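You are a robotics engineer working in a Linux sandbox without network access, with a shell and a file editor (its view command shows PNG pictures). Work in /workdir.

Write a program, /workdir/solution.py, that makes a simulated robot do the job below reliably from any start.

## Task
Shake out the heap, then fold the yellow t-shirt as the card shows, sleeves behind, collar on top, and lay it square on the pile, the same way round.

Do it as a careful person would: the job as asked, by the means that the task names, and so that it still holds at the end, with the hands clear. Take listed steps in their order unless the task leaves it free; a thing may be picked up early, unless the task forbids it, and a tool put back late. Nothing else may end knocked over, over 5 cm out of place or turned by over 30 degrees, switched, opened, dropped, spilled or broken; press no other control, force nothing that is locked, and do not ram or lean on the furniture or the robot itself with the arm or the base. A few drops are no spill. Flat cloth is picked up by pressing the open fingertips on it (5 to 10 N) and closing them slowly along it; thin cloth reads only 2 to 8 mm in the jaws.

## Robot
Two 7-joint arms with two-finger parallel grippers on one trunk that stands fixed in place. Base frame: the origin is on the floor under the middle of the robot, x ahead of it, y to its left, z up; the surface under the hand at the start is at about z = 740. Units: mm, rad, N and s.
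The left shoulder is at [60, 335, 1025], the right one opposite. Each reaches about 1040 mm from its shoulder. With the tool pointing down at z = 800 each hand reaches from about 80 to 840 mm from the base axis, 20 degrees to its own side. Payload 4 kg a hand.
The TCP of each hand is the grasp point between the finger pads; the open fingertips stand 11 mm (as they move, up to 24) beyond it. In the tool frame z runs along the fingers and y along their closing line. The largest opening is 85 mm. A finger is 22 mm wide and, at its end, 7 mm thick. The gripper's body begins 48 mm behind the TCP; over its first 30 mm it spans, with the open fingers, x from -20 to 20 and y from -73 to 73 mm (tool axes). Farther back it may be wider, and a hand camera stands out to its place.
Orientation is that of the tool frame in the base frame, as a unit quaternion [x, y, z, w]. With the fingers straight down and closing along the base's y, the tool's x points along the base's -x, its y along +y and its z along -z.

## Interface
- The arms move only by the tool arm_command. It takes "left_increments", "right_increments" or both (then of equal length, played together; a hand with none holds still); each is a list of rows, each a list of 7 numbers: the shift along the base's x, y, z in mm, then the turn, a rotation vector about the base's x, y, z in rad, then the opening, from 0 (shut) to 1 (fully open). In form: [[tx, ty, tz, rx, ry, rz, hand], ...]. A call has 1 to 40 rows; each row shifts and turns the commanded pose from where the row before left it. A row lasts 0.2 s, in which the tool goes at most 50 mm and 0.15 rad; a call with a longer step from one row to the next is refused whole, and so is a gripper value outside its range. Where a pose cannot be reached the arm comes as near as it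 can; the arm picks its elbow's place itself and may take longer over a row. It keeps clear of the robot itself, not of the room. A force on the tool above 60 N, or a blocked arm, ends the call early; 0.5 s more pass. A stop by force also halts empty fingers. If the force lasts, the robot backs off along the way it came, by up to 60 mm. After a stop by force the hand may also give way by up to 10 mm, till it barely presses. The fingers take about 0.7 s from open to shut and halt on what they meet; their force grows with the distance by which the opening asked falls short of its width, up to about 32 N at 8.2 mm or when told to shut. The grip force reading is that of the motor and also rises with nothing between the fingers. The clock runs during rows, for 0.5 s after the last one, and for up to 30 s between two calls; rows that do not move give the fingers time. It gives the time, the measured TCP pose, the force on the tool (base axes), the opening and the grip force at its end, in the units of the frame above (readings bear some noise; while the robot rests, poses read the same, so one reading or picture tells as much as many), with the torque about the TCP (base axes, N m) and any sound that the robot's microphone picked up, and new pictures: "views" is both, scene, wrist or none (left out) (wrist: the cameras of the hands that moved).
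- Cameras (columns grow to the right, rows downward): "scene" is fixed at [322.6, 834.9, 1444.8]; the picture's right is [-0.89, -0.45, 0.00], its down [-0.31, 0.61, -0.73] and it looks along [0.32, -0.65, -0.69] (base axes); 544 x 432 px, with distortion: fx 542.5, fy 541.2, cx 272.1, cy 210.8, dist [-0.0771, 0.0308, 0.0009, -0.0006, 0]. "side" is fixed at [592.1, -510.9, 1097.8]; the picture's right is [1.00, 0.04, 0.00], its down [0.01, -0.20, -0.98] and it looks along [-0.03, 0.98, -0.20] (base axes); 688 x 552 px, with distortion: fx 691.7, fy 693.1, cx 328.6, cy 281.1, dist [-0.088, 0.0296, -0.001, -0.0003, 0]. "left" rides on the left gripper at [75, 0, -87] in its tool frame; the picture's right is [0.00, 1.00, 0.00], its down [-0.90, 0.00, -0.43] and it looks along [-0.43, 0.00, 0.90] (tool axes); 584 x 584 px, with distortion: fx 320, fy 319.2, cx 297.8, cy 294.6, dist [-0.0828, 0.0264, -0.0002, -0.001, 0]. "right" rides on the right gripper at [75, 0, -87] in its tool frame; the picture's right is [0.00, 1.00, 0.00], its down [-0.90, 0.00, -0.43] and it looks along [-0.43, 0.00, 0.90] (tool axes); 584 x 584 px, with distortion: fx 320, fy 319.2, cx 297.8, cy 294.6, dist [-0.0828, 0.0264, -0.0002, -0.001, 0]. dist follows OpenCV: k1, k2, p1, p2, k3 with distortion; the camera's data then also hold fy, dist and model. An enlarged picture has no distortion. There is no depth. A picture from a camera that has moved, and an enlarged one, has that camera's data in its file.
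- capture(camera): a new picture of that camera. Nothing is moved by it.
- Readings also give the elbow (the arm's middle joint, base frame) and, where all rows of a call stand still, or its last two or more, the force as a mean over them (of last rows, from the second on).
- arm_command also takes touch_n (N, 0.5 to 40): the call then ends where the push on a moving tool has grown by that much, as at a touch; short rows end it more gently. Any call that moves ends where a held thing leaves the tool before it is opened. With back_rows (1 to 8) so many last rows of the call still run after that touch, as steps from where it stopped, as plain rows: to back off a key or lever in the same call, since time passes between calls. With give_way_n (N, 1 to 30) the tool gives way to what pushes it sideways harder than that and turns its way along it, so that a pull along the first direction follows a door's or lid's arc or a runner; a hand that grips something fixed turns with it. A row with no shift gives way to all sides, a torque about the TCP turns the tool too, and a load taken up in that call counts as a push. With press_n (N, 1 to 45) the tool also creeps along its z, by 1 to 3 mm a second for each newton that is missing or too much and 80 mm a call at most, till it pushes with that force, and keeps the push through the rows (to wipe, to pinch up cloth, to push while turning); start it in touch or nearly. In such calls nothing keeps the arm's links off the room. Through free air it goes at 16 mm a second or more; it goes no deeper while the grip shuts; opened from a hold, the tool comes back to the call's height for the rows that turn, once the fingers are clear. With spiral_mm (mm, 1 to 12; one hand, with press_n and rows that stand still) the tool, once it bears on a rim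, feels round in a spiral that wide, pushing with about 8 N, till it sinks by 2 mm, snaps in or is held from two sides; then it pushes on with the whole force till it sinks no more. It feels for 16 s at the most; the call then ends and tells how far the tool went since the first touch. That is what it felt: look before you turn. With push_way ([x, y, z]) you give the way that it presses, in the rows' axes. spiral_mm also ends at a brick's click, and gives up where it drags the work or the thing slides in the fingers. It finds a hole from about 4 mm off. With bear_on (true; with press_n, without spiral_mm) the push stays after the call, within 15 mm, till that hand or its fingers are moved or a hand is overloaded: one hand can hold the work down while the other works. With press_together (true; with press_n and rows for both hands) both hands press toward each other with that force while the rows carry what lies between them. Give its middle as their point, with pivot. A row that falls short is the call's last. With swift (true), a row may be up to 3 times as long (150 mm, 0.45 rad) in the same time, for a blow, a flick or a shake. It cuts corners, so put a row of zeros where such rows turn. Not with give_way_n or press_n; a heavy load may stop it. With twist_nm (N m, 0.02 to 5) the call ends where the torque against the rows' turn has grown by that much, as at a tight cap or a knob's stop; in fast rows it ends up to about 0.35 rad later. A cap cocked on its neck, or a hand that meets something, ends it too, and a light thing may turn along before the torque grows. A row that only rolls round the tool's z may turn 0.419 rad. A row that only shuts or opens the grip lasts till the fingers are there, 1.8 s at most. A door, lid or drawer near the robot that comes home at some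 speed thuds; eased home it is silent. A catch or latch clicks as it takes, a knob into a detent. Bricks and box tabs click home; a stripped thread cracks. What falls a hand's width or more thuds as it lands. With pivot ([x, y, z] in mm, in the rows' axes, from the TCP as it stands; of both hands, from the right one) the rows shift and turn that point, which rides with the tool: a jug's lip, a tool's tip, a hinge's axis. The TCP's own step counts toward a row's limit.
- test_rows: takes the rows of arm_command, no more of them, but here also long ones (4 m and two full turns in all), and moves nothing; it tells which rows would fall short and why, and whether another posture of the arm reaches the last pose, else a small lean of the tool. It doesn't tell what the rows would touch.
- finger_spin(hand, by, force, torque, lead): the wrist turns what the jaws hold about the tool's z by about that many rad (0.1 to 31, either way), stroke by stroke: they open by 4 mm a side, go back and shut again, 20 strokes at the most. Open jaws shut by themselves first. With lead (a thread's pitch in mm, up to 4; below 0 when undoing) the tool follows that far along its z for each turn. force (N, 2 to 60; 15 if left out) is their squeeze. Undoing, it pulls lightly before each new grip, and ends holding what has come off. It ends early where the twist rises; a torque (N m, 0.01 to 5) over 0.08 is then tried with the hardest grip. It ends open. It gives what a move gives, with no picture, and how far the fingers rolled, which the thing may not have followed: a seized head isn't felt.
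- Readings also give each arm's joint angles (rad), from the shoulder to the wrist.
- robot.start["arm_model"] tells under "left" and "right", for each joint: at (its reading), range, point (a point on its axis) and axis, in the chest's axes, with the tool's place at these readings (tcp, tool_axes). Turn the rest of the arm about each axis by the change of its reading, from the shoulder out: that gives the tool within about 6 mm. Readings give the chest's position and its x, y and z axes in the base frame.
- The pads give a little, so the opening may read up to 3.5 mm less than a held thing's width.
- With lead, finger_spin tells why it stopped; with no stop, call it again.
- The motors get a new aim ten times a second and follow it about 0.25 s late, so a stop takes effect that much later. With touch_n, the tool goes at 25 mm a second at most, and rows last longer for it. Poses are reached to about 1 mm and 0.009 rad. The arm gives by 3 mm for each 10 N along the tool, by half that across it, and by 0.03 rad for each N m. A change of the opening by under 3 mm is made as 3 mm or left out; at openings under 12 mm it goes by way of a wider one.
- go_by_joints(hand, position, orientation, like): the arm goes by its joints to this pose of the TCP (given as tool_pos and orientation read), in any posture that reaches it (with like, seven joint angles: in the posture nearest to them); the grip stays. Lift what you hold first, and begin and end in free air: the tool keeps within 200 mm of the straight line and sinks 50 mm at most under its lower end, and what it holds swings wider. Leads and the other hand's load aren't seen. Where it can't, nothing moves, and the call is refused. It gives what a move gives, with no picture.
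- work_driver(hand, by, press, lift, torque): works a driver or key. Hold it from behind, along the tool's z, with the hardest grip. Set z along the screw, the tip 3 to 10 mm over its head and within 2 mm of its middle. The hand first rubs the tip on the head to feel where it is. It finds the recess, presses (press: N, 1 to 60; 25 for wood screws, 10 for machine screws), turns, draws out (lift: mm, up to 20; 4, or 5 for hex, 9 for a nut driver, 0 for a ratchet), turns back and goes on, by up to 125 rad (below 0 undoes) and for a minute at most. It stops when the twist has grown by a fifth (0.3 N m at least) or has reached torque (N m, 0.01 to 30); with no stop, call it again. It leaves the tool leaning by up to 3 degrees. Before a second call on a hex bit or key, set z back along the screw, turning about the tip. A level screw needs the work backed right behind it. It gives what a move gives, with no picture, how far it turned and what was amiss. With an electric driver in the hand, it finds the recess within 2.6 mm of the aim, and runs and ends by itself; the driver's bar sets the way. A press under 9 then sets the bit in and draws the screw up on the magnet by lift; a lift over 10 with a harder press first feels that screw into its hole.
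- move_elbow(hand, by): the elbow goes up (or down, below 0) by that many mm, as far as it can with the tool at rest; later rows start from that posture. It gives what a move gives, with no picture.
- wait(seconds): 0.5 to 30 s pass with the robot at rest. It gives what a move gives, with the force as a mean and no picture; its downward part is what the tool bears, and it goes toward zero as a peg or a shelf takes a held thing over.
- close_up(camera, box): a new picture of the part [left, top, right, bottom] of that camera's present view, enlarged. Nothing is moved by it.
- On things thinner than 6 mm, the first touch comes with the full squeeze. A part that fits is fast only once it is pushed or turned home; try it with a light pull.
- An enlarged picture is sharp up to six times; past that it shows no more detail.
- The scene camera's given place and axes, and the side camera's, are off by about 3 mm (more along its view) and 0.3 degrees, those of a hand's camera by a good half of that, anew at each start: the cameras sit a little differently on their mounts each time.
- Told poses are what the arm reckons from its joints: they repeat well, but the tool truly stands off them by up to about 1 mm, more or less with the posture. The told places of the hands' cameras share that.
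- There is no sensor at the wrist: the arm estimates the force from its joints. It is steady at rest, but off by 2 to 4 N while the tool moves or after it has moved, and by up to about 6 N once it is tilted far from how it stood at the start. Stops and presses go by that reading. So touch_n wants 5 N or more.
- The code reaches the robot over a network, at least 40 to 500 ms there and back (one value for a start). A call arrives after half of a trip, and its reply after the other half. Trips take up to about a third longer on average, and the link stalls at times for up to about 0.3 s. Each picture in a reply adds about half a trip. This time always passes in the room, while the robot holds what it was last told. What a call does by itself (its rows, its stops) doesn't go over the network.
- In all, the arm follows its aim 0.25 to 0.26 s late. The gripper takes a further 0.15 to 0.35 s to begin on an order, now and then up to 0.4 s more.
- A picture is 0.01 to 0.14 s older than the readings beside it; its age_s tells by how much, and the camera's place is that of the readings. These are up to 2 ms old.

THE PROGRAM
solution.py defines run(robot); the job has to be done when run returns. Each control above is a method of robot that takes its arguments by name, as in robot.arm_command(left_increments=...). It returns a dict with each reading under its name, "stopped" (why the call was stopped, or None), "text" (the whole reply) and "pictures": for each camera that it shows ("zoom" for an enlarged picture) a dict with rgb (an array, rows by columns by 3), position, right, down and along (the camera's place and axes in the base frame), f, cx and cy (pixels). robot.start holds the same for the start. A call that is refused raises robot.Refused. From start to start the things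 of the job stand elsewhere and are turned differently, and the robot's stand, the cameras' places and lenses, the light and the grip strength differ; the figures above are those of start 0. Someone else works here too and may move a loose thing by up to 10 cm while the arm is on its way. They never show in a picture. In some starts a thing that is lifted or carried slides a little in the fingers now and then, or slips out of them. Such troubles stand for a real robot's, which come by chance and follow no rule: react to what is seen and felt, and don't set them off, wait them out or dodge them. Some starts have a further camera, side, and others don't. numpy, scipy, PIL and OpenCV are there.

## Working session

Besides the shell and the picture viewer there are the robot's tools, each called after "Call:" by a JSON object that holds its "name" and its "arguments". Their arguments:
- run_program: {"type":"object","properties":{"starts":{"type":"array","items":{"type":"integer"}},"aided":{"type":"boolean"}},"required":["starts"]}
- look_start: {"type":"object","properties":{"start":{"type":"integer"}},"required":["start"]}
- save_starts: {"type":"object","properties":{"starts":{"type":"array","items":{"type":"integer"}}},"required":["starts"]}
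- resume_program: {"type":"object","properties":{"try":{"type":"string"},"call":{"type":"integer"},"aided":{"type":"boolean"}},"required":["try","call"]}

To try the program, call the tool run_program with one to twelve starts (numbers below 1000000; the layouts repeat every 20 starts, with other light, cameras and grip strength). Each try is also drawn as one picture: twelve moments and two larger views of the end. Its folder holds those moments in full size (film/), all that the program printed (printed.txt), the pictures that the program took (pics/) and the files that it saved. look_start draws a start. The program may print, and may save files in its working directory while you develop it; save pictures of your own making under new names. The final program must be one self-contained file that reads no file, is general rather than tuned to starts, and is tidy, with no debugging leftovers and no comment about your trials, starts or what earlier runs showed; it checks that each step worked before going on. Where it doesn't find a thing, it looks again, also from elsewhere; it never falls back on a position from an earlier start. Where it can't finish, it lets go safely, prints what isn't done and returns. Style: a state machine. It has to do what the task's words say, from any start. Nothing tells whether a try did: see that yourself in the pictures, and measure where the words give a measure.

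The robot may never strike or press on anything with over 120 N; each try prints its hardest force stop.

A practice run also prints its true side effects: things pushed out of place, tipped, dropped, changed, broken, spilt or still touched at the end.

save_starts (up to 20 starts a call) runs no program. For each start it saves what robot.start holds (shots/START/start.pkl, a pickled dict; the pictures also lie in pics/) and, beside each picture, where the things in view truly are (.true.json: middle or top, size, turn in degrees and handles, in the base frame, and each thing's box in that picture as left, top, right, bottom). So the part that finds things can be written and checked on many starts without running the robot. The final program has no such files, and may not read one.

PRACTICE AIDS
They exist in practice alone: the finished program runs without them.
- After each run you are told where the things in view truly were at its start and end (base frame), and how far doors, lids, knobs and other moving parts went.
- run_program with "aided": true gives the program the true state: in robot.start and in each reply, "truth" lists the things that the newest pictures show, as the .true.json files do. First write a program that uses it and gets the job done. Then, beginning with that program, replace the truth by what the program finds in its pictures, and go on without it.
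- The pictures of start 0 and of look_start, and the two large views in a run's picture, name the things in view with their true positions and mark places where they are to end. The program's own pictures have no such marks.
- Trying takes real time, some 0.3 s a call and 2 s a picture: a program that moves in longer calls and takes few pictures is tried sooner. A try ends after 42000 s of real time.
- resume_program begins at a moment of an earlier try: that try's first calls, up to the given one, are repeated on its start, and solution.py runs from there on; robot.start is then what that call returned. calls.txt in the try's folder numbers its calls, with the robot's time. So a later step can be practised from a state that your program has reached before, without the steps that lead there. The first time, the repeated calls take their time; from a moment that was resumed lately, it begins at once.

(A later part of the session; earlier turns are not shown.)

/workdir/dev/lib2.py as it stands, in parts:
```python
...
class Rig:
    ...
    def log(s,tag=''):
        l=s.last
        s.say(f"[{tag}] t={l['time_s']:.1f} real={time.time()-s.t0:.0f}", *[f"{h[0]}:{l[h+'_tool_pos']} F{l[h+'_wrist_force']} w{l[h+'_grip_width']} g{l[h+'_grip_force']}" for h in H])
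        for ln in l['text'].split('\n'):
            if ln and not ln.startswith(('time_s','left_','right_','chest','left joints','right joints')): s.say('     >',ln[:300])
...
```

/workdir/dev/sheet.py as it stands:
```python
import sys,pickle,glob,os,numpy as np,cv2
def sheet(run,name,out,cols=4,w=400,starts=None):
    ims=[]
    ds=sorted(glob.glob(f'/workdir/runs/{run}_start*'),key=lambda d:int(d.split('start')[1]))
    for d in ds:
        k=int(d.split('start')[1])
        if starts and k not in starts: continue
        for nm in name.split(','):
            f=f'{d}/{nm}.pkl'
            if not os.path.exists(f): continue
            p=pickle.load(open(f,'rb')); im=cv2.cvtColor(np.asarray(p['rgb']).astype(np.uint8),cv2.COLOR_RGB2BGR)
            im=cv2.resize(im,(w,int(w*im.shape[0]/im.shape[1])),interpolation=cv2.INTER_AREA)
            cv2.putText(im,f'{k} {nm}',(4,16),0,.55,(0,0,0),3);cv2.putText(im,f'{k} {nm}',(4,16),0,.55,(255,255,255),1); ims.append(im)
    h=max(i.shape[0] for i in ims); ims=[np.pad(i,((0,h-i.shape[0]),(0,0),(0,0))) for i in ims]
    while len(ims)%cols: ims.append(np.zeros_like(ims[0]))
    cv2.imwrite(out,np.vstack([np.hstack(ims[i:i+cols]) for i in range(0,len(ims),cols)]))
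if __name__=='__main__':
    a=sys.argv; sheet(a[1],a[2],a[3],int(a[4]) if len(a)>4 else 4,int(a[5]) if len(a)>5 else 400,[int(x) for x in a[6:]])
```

View /workdir/out/a.png

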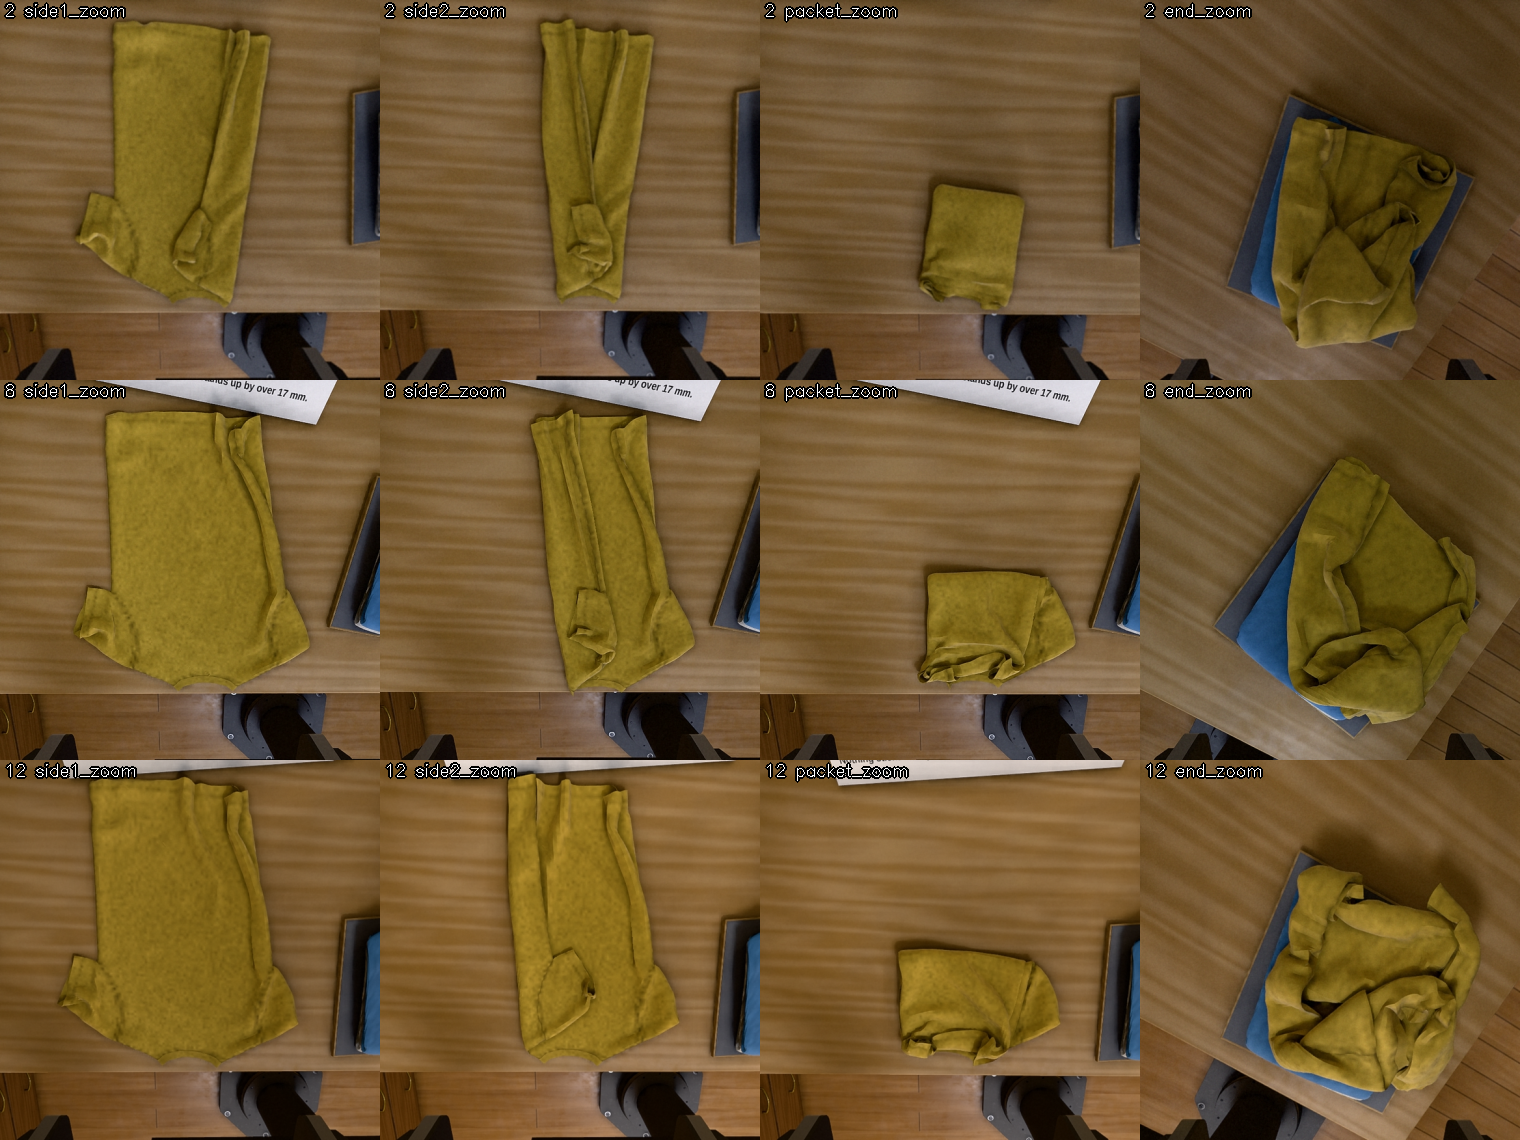

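View /workdir/out/b.png

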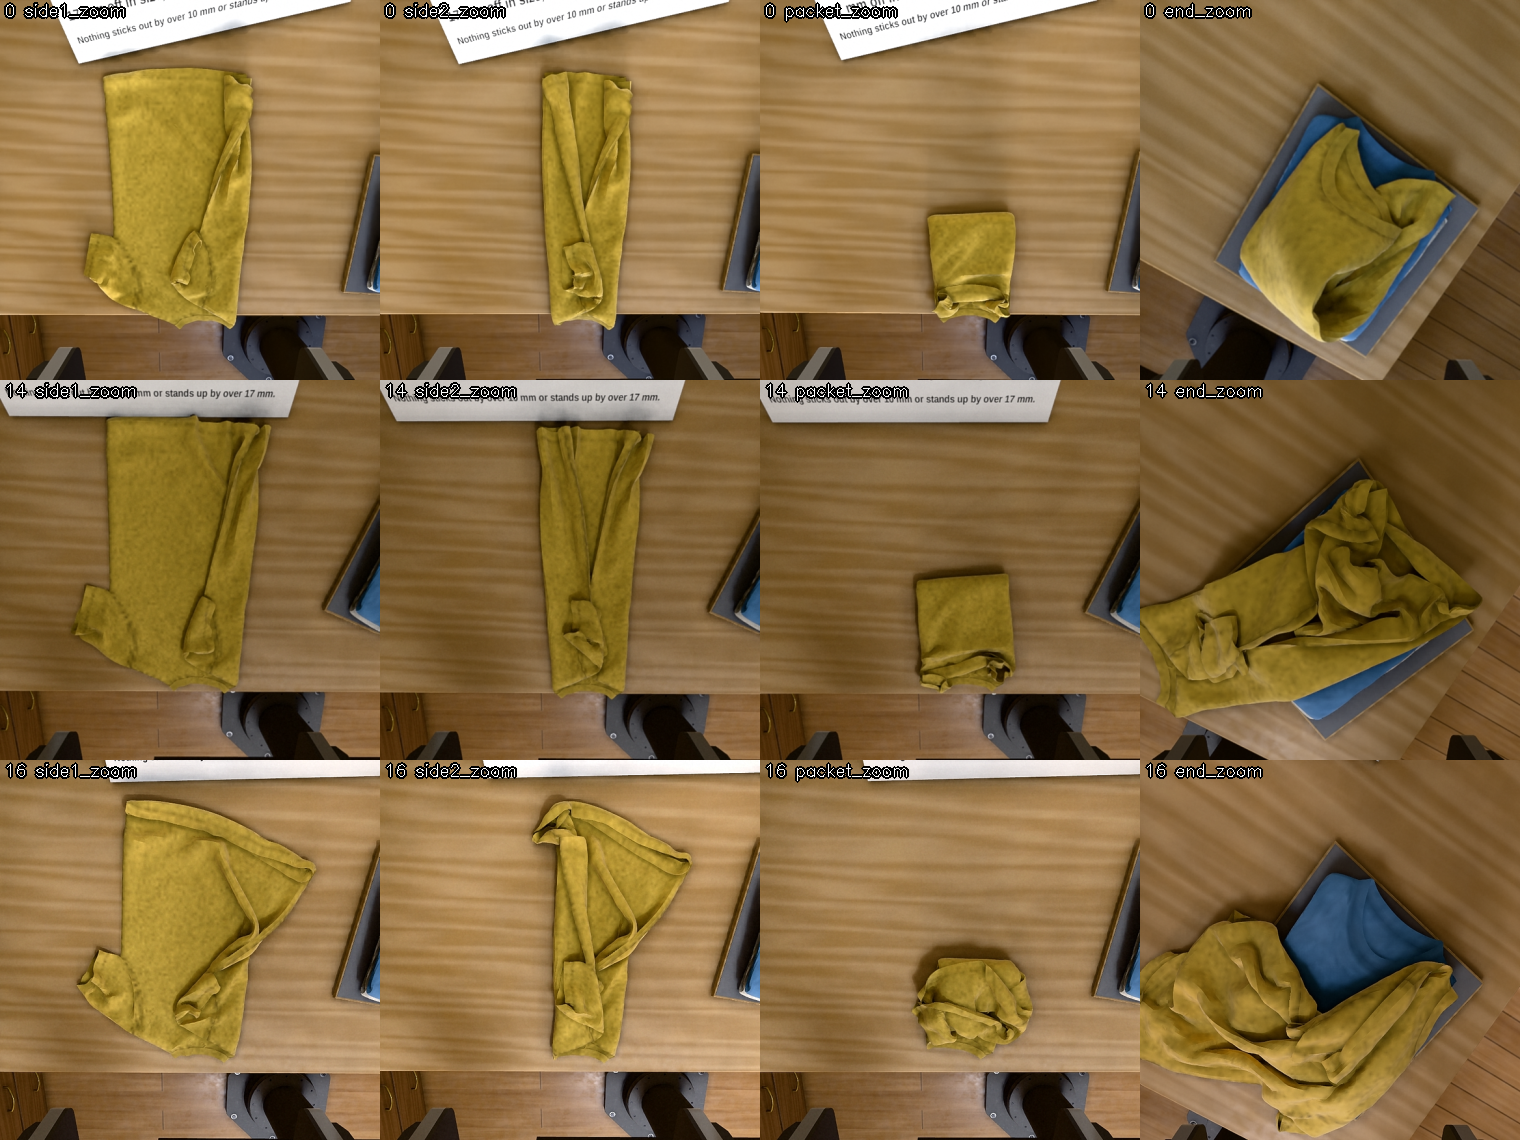

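```bash
cd /workdir && python3 dev/sheet.py 004 top_left,top_right,carry_scene,carry_side out/a.png 4 390 0 2 14; sed -e 's/real=[0-9]* //' runs/004_start0/log.txt | cut -c1-260 | grep -v "^  *[-0-9]" | head -70
```

```text
0 {'hx': 750, 'yc': 360, 'lay': 'slope', 'fold': 'par', 'top': 'clamp', 'tw': 60}
[look heap] t=5.0 l:[487.6, 428.8, 1221.1] F[-0.2, -1.5, -1.9] w85.1 g0.1 r:[396.6, -63.8, 1071.2] F[1.2, -0.5, 0.9] w85.1 g0.0
     truth heap {'centre': [569, 439, 772], 'corners': [[668, 395, 742], [499, 539, 744], [468, 490, 744], [617, 322, 748]], 'top_z': 851.0, 'own_corners': [[490, 434, 741], [562, 443, 741], [618, 341, 741], [514, 516, 741]], 'lies_open': 0.2, 'neck': [653, 41
[pinch near] t=10.4 l:[514.7, 514.3, 767.2] F[0.0, -1.3, 0.1] w50.4 g0.0 r:[619.9, 325.9, 767.6] F[3.3, 1.9, 0.5] w50.4 g0.1
[pinch] t=17.2 l:[514.7, 514.5, 768.3] F[-0.6, -1.5, 6.9] w6.8 g8.5 r:[619.3, 328.0, 764.5] F[1.2, 1.3, 6.9] w2.9 g31.4
[lift] t=20.3 l:[519.5, 529.8, 1148.0] F[-1.1, -0.7, -1.9] w6.5 g7.0 r:[514.2, 220.6, 1142.7] F[2.3, -0.4, 0.9] w2.9 g31.8
     tension 300 0.1
[spread] t=21.1 l:[519.7, 550.0, 1147.3] F[0.8, 0.2, -0.2] w6.5 g6.9 r:[514.7, 201.1, 1143.0] F[2.6, 0.4, 0.4] w2.9 g31.3
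     tension 340 0.1
[spread] t=22.0 l:[519.6, 569.9, 1147.9] F[1.7, -0.9, -1.3] w6.5 g7.5 r:[514.4, 181.9, 1142.5] F[1.8, -0.2, 0.2] w2.9 g31.9
     ! off right 8.3 0.01 [0.925, 0.712, 0.278, 0.579, -0.216, 1.51, 0.838] [230.9, -113.0, 1342.1]
     tension 380 0.4
[spread] t=23.0 l:[519.4, 589.8, 1147.0] F[-0.5, -2.3, -1.8] w6.5 g6.7 r:[515.4, 165.1, 1151.2] F[2.4, -0.9, 0.2] w2.9 g31.4
     tension 420 0.7
[spread] t=23.8 l:[519.8, 608.0, 1147.8] F[-0.9, -6.0, -1.4] w6.5 g7.3 r:[515.0, 147.1, 1152.0] F[1.4, 4.1, 0.4] w2.9 g31.5
     tension 460 5.0
[shake] t=26.8 l:[519.7, 597.2, 1147.2] F[-1.5, -2.0, -1.3] w6.5 g7.9 r:[515.9, 157.4, 1151.6] F[2.6, -0.4, 0.1] w2.9 g31.5
     truth hang {'centre': [534, 409, 1043], 'corners': [[521, 149, 1130], [516, 623, 1133], [510, 618, 1131], [519, 151, 1137]], 'top_z': 1142.0, 'own_corners': [[565, 558, 861], [563, 262, 853], [523, 166, 1123], [520, 601, 1127]], 'lies_open': 0.19, 'neck':
[lay side] t=32.8 l:[682.8, 468.7, 796.5] F[0.8, -0.1, -1.9] w6.5 g6.5 r:[378.3, 457.7, 798.5] F[2.1, 0.3, -0.8] w2.9 g31.9
[release] t=36.4 l:[682.6, 470.5, 901.0] F[0.1, -2.0, -0.1] w60.8 g0.1 r:[376.8, 458.0, 902.8] F[3.3, 0.0, 1.9] w60.0 g0.0
[look s1] t=39.7 l:[487.2, 380.2, 1217.0] F[0.3, -0.7, -3.2] w85.1 g0.0 r:[396.5, -64.1, 1071.2] F[1.8, 0.7, 0.9] w85.1 g0.1
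     truth s1 {'centre': [546, 386, 749], 'corners': [[729, 479, 767], [337, 514, 744], [398, 201, 742], [717, 219, 746]], 'top_z': 779.0, 'own_corners': [[717, 219, 746], [398, 201, 742], [347, 498, 748], [704, 475, 762]], 'lies_open': 0.61, 'neck': [531, 347
     T {'left': array([694.13355235, 233.73518143, 748.        ,   3.10333765,
[pinch near] t=43.5 l:[694.8, 234.0, 764.9] F[-1.1, -0.7, 2.4] w40.1 g0.1 r:[409.5, 209.3, 768.8] F[2.8, 0.7, 3.4] w40.1 g0.1
[pinch] t=50.2 l:[695.9, 234.7, 766.1] F[-0.4, 0.6, 7.5] w3.2 g32.0 r:[409.6, 211.7, 766.5] F[1.6, 1.2, 7.0] w2.9 g3.8
[lift hem] t=54.3 l:[476.5, 493.9, 1237.3] F[-0.2, -1.7, -2.5] w3.2 g31.6 r:[473.5, 213.8, 1231.9] F[2.3, 0.1, 0.0] w2.9 g3.9
[shake] t=56.7 l:[477.0, 493.9, 1237.4] F[-0.8, -1.2, -2.7] w3.2 g31.6 r:[472.9, 214.0, 1235.3] F[2.4, 0.4, 1.3] w2.9 g3.5
     truth hang {'centre': [457, 366, 1004], 'corners': [[478, 207, 1216], [465, 558, 909], [415, 546, 927], [417, 184, 861]], 'top_z': 1232.0, 'own_corners': [[479, 512, 1220], [475, 205, 1226], [467, 212, 872], [444, 555, 904]], 'lies_open': 0.2, 'neck': [42
[lay far] t=62.1 l:[721.7, 493.9, 770.6] F[-1.6, 0.6, 0.1] w3.2 g31.6 r:[724.0, 215.6, 768.5] F[1.7, -0.8, 1.7] w2.9 g3.4
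[release] t=64.7 l:[722.0, 494.0, 875.2] F[1.1, -1.2, -1.5] w40.1 g0.0 r:[722.6, 215.6, 872.7] F[2.3, -0.2, 1.4] w40.1 g0.0
[look flat] t=68.3 l:[483.7, 390.1, 1217.5] F[-0.1, -1.7, -1.9] w85.1 g0.1 r:[396.2, -65.4, 1066.4] F[1.9, -0.9, 1.1] w85.1 g0.1
     truth flat {'centre': [526, 362, 744], 'corners': [[745, 518, 742], [431, 584, 751], [400, 143, 756], [743, 207, 751]], 'top_z': 766.0, 'own_corners': [[745, 518, 742], [743, 207, 751], [403, 161, 744], [442, 570, 755]], 'lies_open': 0.94, 'neck': [333, 3
     T [723.24406159 216.31795247 748.          84.63253913   4.11588776
[pinch near] t=72.6 l:[410.8, 144.5, 763.3] F[-0.9, -1.3, -0.5] w44.1 g0.1 r:[722.2, 199.5, 765.7] F[2.7, 1.3, 1.5] w36.5 g0.3
[pinch] t=79.4 l:[410.9, 144.6, 764.1] F[-3.6, 0.4, 8.1] w3.2 g5.4 r:[721.9, 201.1, 766.1] F[1.7, 1.5, 7.1] w4.4 g4.9
[fold] t=82.6 l:[413.2, 379.8, 776.3] F[1.3, -0.8, 0.4] w3.2 g6.1 r:[719.1, 277.7, 767.5] F[2.1, 0.9, 1.9] w4.4 g5.0
[release] t=85.9 l:[413.4, 404.6, 871.6] F[0.0, -0.2, -1.6] w40.1 g0.0 r:[718.1, 291.4, 870.0] F[3.2, 1.9, 1.9] w40.5 g0.0
     ! off right 8.5 0.01 [0.513, 1.319, -0.239, 0.51, -0.628, 0.738, 1.326] [416.9, -134.9, 1131.1]
[look side1] t=89.9 l:[487.5, 390.2, 1217.8] F[-0.2, -0.9, 0.0] w85.1 g0.0 r:[396.6, -63.6, 1073.2] F[2.3, -0.8, 0.0] w85.1 g0.1
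     truth side1 {'centre': [529, 397, 746], 'corners': [[748, 523, 742], [430, 583, 752], [317, 303, 739], [746, 291, 742]], 'top_z': 773.0, 'own_corners': [[748, 523, 742], [728, 289, 751], [420, 397, 765], [441, 568, 755]], 'lies_open': 0.7, 'neck': [334, 3
     T [726.12001476 508.81316647 748.          44.78525874  17.03404809
[pinch near] t=95.5 l:[720.1, 502.7, 767.7] F[0.1, -0.1, 1.4] w36.5 g0.0 r:[402.0, 543.6, 768.1] F[4.1, 2.2, -0.3] w44.5 g0.0
[pinch] t=102.3 l:[722.0, 501.9, 767.8] F[-1.9, -1.9, 7.2] w4.0 g11.6 r:[405.9, 543.7, 763.9] F[4.4, 0.5, 7.0] w3.2 g32.0
[fold] t=104.7 l:[717.7, 405.9, 771.8] F[-2.7, 2.0, 1.9] w4.0 g11.2 r:[396.4, 356.3, 773.9] F[4.0, 1.3, 2.1] w3.2 g31.5
[release] t=108.8 l:[718.6, 379.6, 863.7] F[0.8, 0.7, -0.4] w40.1 g0.1 r:[395.3, 340.5, 876.3] F[3.1, 1.3, 0.4] w40.1 g0.0
     ! off left 8.3 0.02 [0.349, 0.897, 0.253, 1.328, 0.651, 0.834, -1.421] [372.0, 221.9, 1286.2]
     ! off right 9.6 0.01 [1.159, 0.84, 0.12, 1.323, -0.286, 0.394, 0.689] [190.0, -44.9, 1305.1]
[look side2] t=112.5 l:[486.6, 389.7, 1221.4] F[0.0, -0.5, -1.5] w85.1 g0.1 r:[396.6, -63.6, 1071.6] F[0.6, 0.4, 0.3] w85.1 g0.0
     truth side2 {'centre': [521, 360, 750], 'corners': [[742, 289, 743], [752, 425, 749], [324, 414, 744], [310, 303, 735]], 'top_z': 786.0, 'own_corners': [[737, 428, 753], [721, 287, 753], [413, 371, 750], [411, 375, 774]], 'lies_open': 0.4, 'neck': [331, 3
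     T {'left': array([ 7.14533097e+02,  4.12268091e+02,  7.48000000e+02,  9.09052525e+01,
[pinch near] t=117.0 l:[715.4, 417.5, 770.6] F[-0.2, -0.7, 1.7] w44.5 g0.0 r:[710.6, 285.8, 767.0] F[3.5, 1.4, 0.8] w44.1 g0.2
[pinch] t=123.8 l:[716.7, 419.1, 770.4] F[-0.5, 1.1, 7.0] w6.5 g9.5 r:[711.9, 286.6, 766.4] F[1.8, 1.7, 6.6] w6.1 g6.6
[fold] t=126.8 l:[376.5, 414.1, 782.9] F[1.0, -2.8, 0.2] w4.8 g31.7 r:[375.9, 292.0, 781.3] F[2.7, -0.7, 1.2] w5.5 g4.5
[release] t=129.5 l:[351.9, 414.5, 883.0] F[-0.7, -1.4, -0.2] w44.1 g0.1 r:[350.0, 291.4, 879.4] F[2.1, 0.6, 0.8] w44.8 g0.1
     ! off right 9.7 0.01 [1.288, 0.853, 0.412, 1.185, -0.529, 0.913, 0.616] [155.2, -26.2, 1300.0]
[look packet] t=133.3 l:[484.9, 388.6, 1214.7] F[0.3, -0.1, 1.2] w85.1 g0.0 r:[396.1, -63.5, 1071.7] F[1.5, -1.2, 0.8] w84.7 g0.0
     truth packet {'centre': [446, 354, 758], 'corners': [[535, 280, 761], [529, 429, 748], [329, 401, 742], [349, 279, 762]], 'top_z': 795.0, 'own_corners': [[361, 421, 763], [356, 276, 770], [432, 366, 749], [424, 373, 763]], 'lies_open': 0.2, 'neck': [345, 
[clamp] t=140.9 l:[345.3, 421.9, 759.9] F[-26.8, 1.6, -0.8] w18.8 g28.3 r:[339.9, 274.6, 762.2] F[-18.5, -1.9, 1.0] w6.1 g23.8
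     ! off left 18.7 0.04 [-1.183, 0.81, -0.337, 2.412, -1.381, 0.363, 0.742] [168.8, 613.0, 1315.9]
     ! off right 24.2 0.04 [1.278, 0.913, 0.127, 1.777, -0.234, -0.227, 0.597] [162.0, -11.9, 1280.9]
[carry] t=146.4 l:[401.9, 44.5, 1034.0] F[-1.1, -0.4, -0.9] w3.2 g13.4 r:[407.4, -96.9, 1037.5] F[1.2, 1.1, 0.7] w2.5 g13.3
     ! off left 13.8 0.04 [0.588, 0.211, 0.093, 1.71, -0.325, 1.066, -1.894] [136.9, 284.9, 1435.8]
     ! off right 24.8 0.05 [0.213, 0.157, -0.194, 1.778, -0.29, 1.045, 1.248] [124.0, -322.0, 1440.8]
     truth carry {'centre': [394, -13, 887], 'corners': [[473, -53, 838], [427, 42, 884], [298, -4, 861], [407, -98, 1000]], 'top_z': 1031.0, 'own_corners': [[470, -38, 823], [408, -97, 1030], [372, 14, 915], [412, 2, 887]], 'lies_open': 0.12, 'neck': [385, -2
[lay pile] t=150.0 l:[587.5, 39.1, 839.2] F[0.3, -0.3, -1.2] w3.2 g14.2 r:[582.4, -101.1, 840.4] F[1.6, 0.3, -0.2] w2.5 g13.3
     truth laid {'centre': [487, -15, 827], 'corners': [[586, 35, 808], [436, 56, 805], [424, -79, 847], [583, -102, 815]], 'top_z': 906.0, 'own_corners': [[495, -17, 797], [583, -101, 833], [508, 13, 841], [506, -3, 839]], 'lies_open': 0.19, 'neck': [569, -30
[release] t=153.0 l:[612.4, 38.2, 944.8] F[1.5, -1.8, -1.7] w60.4 g0.0 r:[607.4, -102.8, 944.3] F[1.7, 0.2, -0.4] w60.4 g0.1
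[look end] t=155.9 l:[486.5, 391.0, 1122.1] F[0.7, -1.7, -0.3] w85.1 g0.1 r:[468.2, -31.0, 1082.8] F[2.7, -0.9, 0.3] w85.1 g0.0
     truth end {'centre': [484, -15, 826], 'corners': [[604, 28, 808], [431, 56, 804], [417, -76, 853], [606, -111, 805]], 'top_z': 903.0, 'own_corners': [[495, -16, 797], [606, -111, 805], [504, 13, 840], [503, -3, 838]], 'lies_open': 0.2, 'neck': [567, -29, 
```

View /workdir/out/a.png

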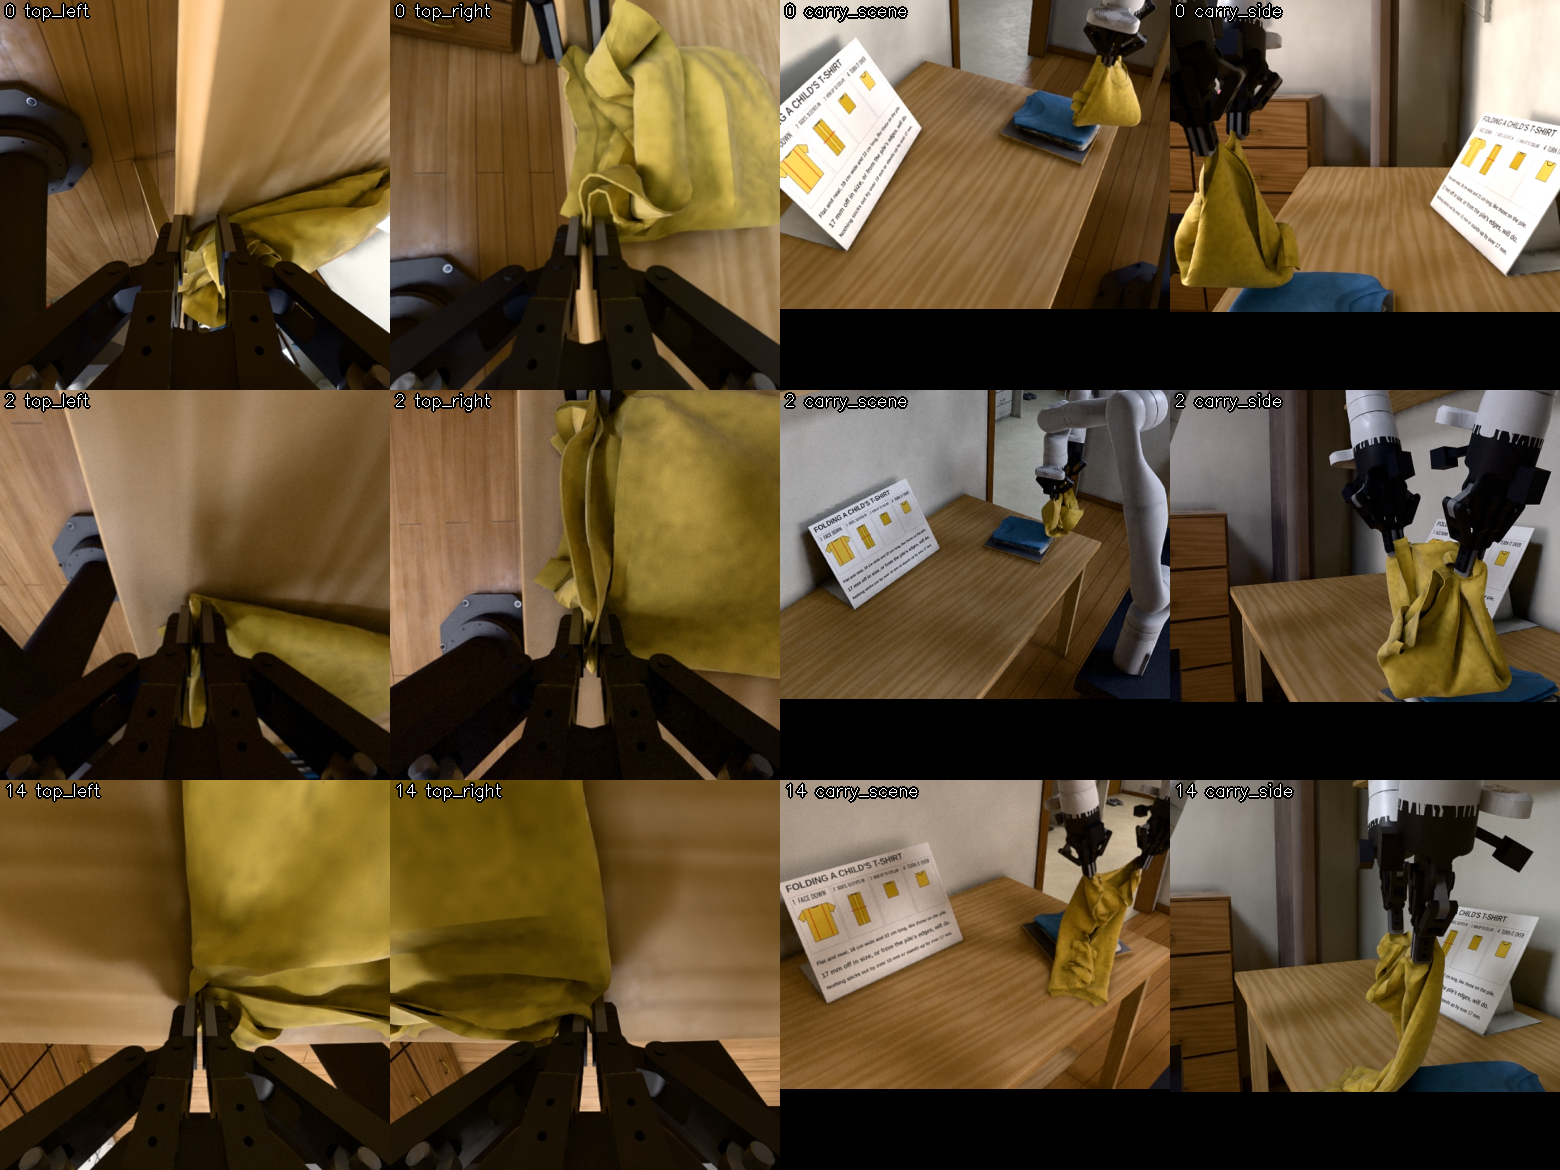

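```bash
cd /workdir && cat > dev/lg.py <<'E'
import sys,re,ast
def show(run,k,a=None,b=None):
    on=a is None
    for l in open(f'/workdir/runs/{run}_start{k}/log.txt'):
        if a and a in l: on=True
        if on:
            if l.startswith('['):
                l=re.sub(r'real=\d+ ','',l); l=re.sub(r'(\d{3,})\.\d',r'\1',l); print(l.strip().replace(', ',','))
            elif l.strip().startswith('truth'):
                d=ast.literal_eval(l[l.index('{'):]); print('   ',l.split()[1],str({k:d.get(k) for k in('top_z','own_corners','neck','lies_open')}).replace(', ',',').replace("'",''))
            elif l.strip().startswith(('>',)): print(l.rstrip()[:200])
        if on and b and b in l: break
if __name__=='__main__':
    for k in sys.argv[2].split(','): print('==',k); show(sys.argv[1],k,*sys.argv[3:])
E
python3 dev/lg.py 004 2,8,12,14,16 "look packet" "truth carry"; python3 dev/lg.py 004 15 "pinch near" "look s1"
python3 dev/sheet.py 004 packet_zoom,top_left,top_right out/a.png 3 520 2 14
```

```text
== 2
[look packet] t=125 l:[487,390,1216] F[1.4,1.1,-0.3] w84.8 g0.1 r:[394,-64.7,1068] F[-1.0,-0.1,-1.0] w84.8 g0.1
    packet {top_z: 785.0,own_corners: [[375,398,757],[362,326,748],[448,350,753],[468,372,776]],neck: [383,359,742],lies_open: 0.23}
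[pinch near] t=130 l:[393,429,773] F[-1.6,1.5,1.1] w50.0 g0.0 r:[389,286,776] F[-0.6,1.1,-0.2] w49.6 g0.0
[pinch] t=136 l:[394,430,768] F[3.3,2.9,9.1] w4.0 g39.7 r:[391,287,769] F[-0.6,-0.3,9.0] w6.4 g11.6
[carry] t=142 l:[476,42.4,1019] F[-1.3,1.1,-1.4] w4.0 g39.4 r:[500,-99.8,1013] F[0.8,0.2,-0.9] w6.4 g10.4
    carry {top_z: 1028.0,own_corners: [[464,19,1021],[477,-81,1002],[478,-46,913],[478,-22,868]],neck: [444,-95,941],lies_open: 0.12}
== 8
[look packet] t=124 l:[484,390,1215] F[-0.6,3.7,-1.4] w84.8 g0.1 r:[395,-64.1,1069] F[-0.4,0.0,-1.3] w84.8 g0.1
    packet {top_z: 779.0,own_corners: [[406,393,770],[385,309,767],[450,202,745],[472,380,756]],neck: [375,345,742],lies_open: 0.32}
[pinch near] t=128 l:[389,421,770] F[-1.4,2.2,1.7] w59.9 g0.9 r:[396,268,776] F[0.3,-1.6,0.2] w59.9 g0.6
[pinch] t=135 l:[391,420,770] F[-0.1,-0.4,9.1] w5.9 g9.1 r:[397,271,774] F[2.8,1.2,9.3] w4.5 g39.7
[carry] t=141 l:[462,94.1,1041] F[-2.3,0.5,-1.1] w5.3 g6.7 r:[437,-60.1,1034] F[1.1,2.1,-1.2] w4.5 g39.5
    carry {top_z: 1041.0,own_corners: [[460,83,1017],[435,-25,1015],[428,-23,849],[460,12,834]],neck: [412,-72,946],lies_open: 0.14}
== 12
[look packet] t=164 l:[485,390,1216] F[-1.4,-0.6,-0.5] w85.1 g0.0 r:[395,-63.8,1071] F[0.2,0.6,-0.3] w85.1 g0.1
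    packet {top_z: 791.0,own_corners: [[417,417,775],[375,340,770],[457,202,747],[505,339,751]],neck: [394,386,742],lies_open: 0.32}
[pinch near] t=169 l:[410,455,769] F[0.7,0.7,1.8] w70.3 g0.5 r:[411,313,774] F[-0.1,0.0,-0.9] w70.3 g0.1
[pinch] t=176 l:[412,456,772] F[0.5,-0.9,9.1] w7.6 g6.3 r:[415,317,769] F[1.9,-0.8,8.8] w8.1 g28.3
[carry] t=182 l:[376,56.3,999] F[-1.0,0.2,0.1] w7.3 g5.0 r:[385,-86.7,992] F[0.5,-0.6,-0.3] w7.6 g28.1
    carry {top_z: 1020.0,own_corners: [[368,15,1020],[372,-62,999],[326,-118,845],[415,-64,905]],neck: [361,-87,933],lies_open: 0.15}
== 14
[look packet] t=128 l:[486,390,1218] F[-1.4,-0.7,1.9] w84.8 g0.1 r:[395,-66.6,1065] F[-0.4,-0.6,-0.1] w85.2 g0.1
    packet {top_z: 791.0,own_corners: [[370,401,769],[384,297,782],[434,335,748],[461,383,756]],neck: [367,355,742],lies_open: 0.23}
[pinch near] t=133 l:[384,434,776] F[-1.7,-1.3,2.1] w34.8 g0.2 r:[383,272,773] F[1.4,-0.8,1.6] w34.8 g0.1
[pinch] t=136 l:[385,435,771] F[-1.5,-1.6,8.4] w2.3 g43.9 r:[382,274,768] F[0.6,1.4,9.3] w2.3 g43.6
[carry] t=141 l:[484,111,1037] F[-1.6,0.6,0.1] w2.3 g43.5 r:[429,-46.5,1032] F[0.3,0.7,2.0] w2.3 g44.0
    carry {top_z: 1036.0,own_corners: [[468,86,1004],[435,-25,1007],[428,124,748],[479,130,766]],neck: [414,192,744],lies_open: 0.22}
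== 16
[look packet] t=129 l:[485,390,1219] F[1.2,1.2,0.8] w85.3 g0.0 r:[395,-64.6,1071] F[-0.9,-0.7,0.0] w85.3 g0.1
    packet {top_z: 807.0,own_corners: [[474,451,745],[462,304,764],[482,362,754],[474,403,763]],neck: [395,376,742],lies_open: 0.2}
[pinch near] t=134 l:[399,446,779] F[-1.9,-0.6,1.5] w35.1 g0.1 r:[392,303,781] F[-1.5,-0.4,-0.7] w35.7 g0.1
[pinch] t=138 l:[399,446,765] F[-1.5,-0.5,9.5] w0.0 g31.6 r:[393,303,768] F[0.3,-0.9,9.3] w2.0 g44.5
[carry] t=144 l:[480,89.2,1034] F[-0.7,-0.1,1.4] w0.0 g31.8 r:[459,-54.3,1033] F[-1.1,-0.1,-0.2] w2.0 g45.1
    carry {top_z: 1017.0,own_corners: [[393,239,754],[600,155,749],[403,0,868],[395,21,742]],neck: [451,-65,941],lies_open: 0.32}
== 15
[pinch near] t=10.2 l:[513,515,767] F[-2.8,0.3,-0.1] w50.4 g0.3 r:[619,325,768] F[1.3,2.5,-1.6] w50.4 g0.1
[pinch] t=17.0 l:[513,514,768] F[-6.2,-0.4,7.2] w6.9 g9.3 r:[620,327,765] F[1.2,2.7,6.5] w4.3 g2.5
[lift] t=20.6 l:[520,529,1148] F[-2.1,-1.5,-1.8] w6.0 g8.5 r:[513,220,1141] F[0.2,2.8,-1.1] w4.3 g2.2
[spread] t=22.3 l:[519,550,1148] F[-2.0,-2.0,-2.0] w6.0 g8.6 r:[514,204,1150] F[1.1,1.6,-1.7] w4.3 g2.2
[spread] t=23.1 l:[519,569,1148] F[-2.3,0.3,0.0] w6.0 g7.7 r:[514,184,1150] F[1.0,2.1,-1.3] w4.3 g2.0
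[spread] t=23.9 l:[519,589,1148] F[-2.1,0.3,-2.3] w6.0 g7.9 r:[514,165,1150] F[0.7,2.9,-1.3] w4.3 g2.2
[spread] t=25.1 l:[519,610,1148] F[-1.9,1.2,-2.9] w6.0 g8.4 r:[515,146,1151] F[1.3,2.4,-0.6] w0.0 g17.2
     > stopped in row 1 (right hand): the held thing left the tool; the commanded pose is now the measured one
[spread] t=26.0 l:[520,629,1151] F[-3.0,1.1,-1.8] w6.0 g7.7 r:[515,126,1151] F[1.5,1.5,-2.2] w0.0 g16.9
[spread] t=26.9 l:[519,650,1152] F[-2.0,0.5,-1.6] w6.0 g8.6 r:[516,106,1152] F[0.0,3.0,-0.2] w0.0 g16.7
[shake] t=30.2 l:[520,649,1152] F[-1.2,0.1,-1.6] w6.0 g8.3 r:[517,106,1151] F[1.2,1.1,0.3] w0.0 g17.0
    hang {top_z: 1146.0,own_corners: [[592,625,876],[476,676,742],[550,628,741],[521,651,1136]],neck: [560,619,934],lies_open: 0.12}
[lay side] t=36.9 l:[682,468,801] F[-1.6,0.6,-4.8] w6.0 g8.6 r:[376,456,798] F[1.6,2.4,-0.4] w0.0 g17.3
[release] t=40.2 l:[682,469,905] F[-1.8,0.8,-2.6] w60.1 g0.2 r:[376,457,903] F[1.8,1.5,-1.1] w59.6 g0.0
[look s1] t=44.2 l:[487,379,1222] F[-3.3,0.4,-2.5] w84.8 g0.0 r:[396,-64.0,1070] F[1.1,2.1,-2.1] w85.3 g0.0
```

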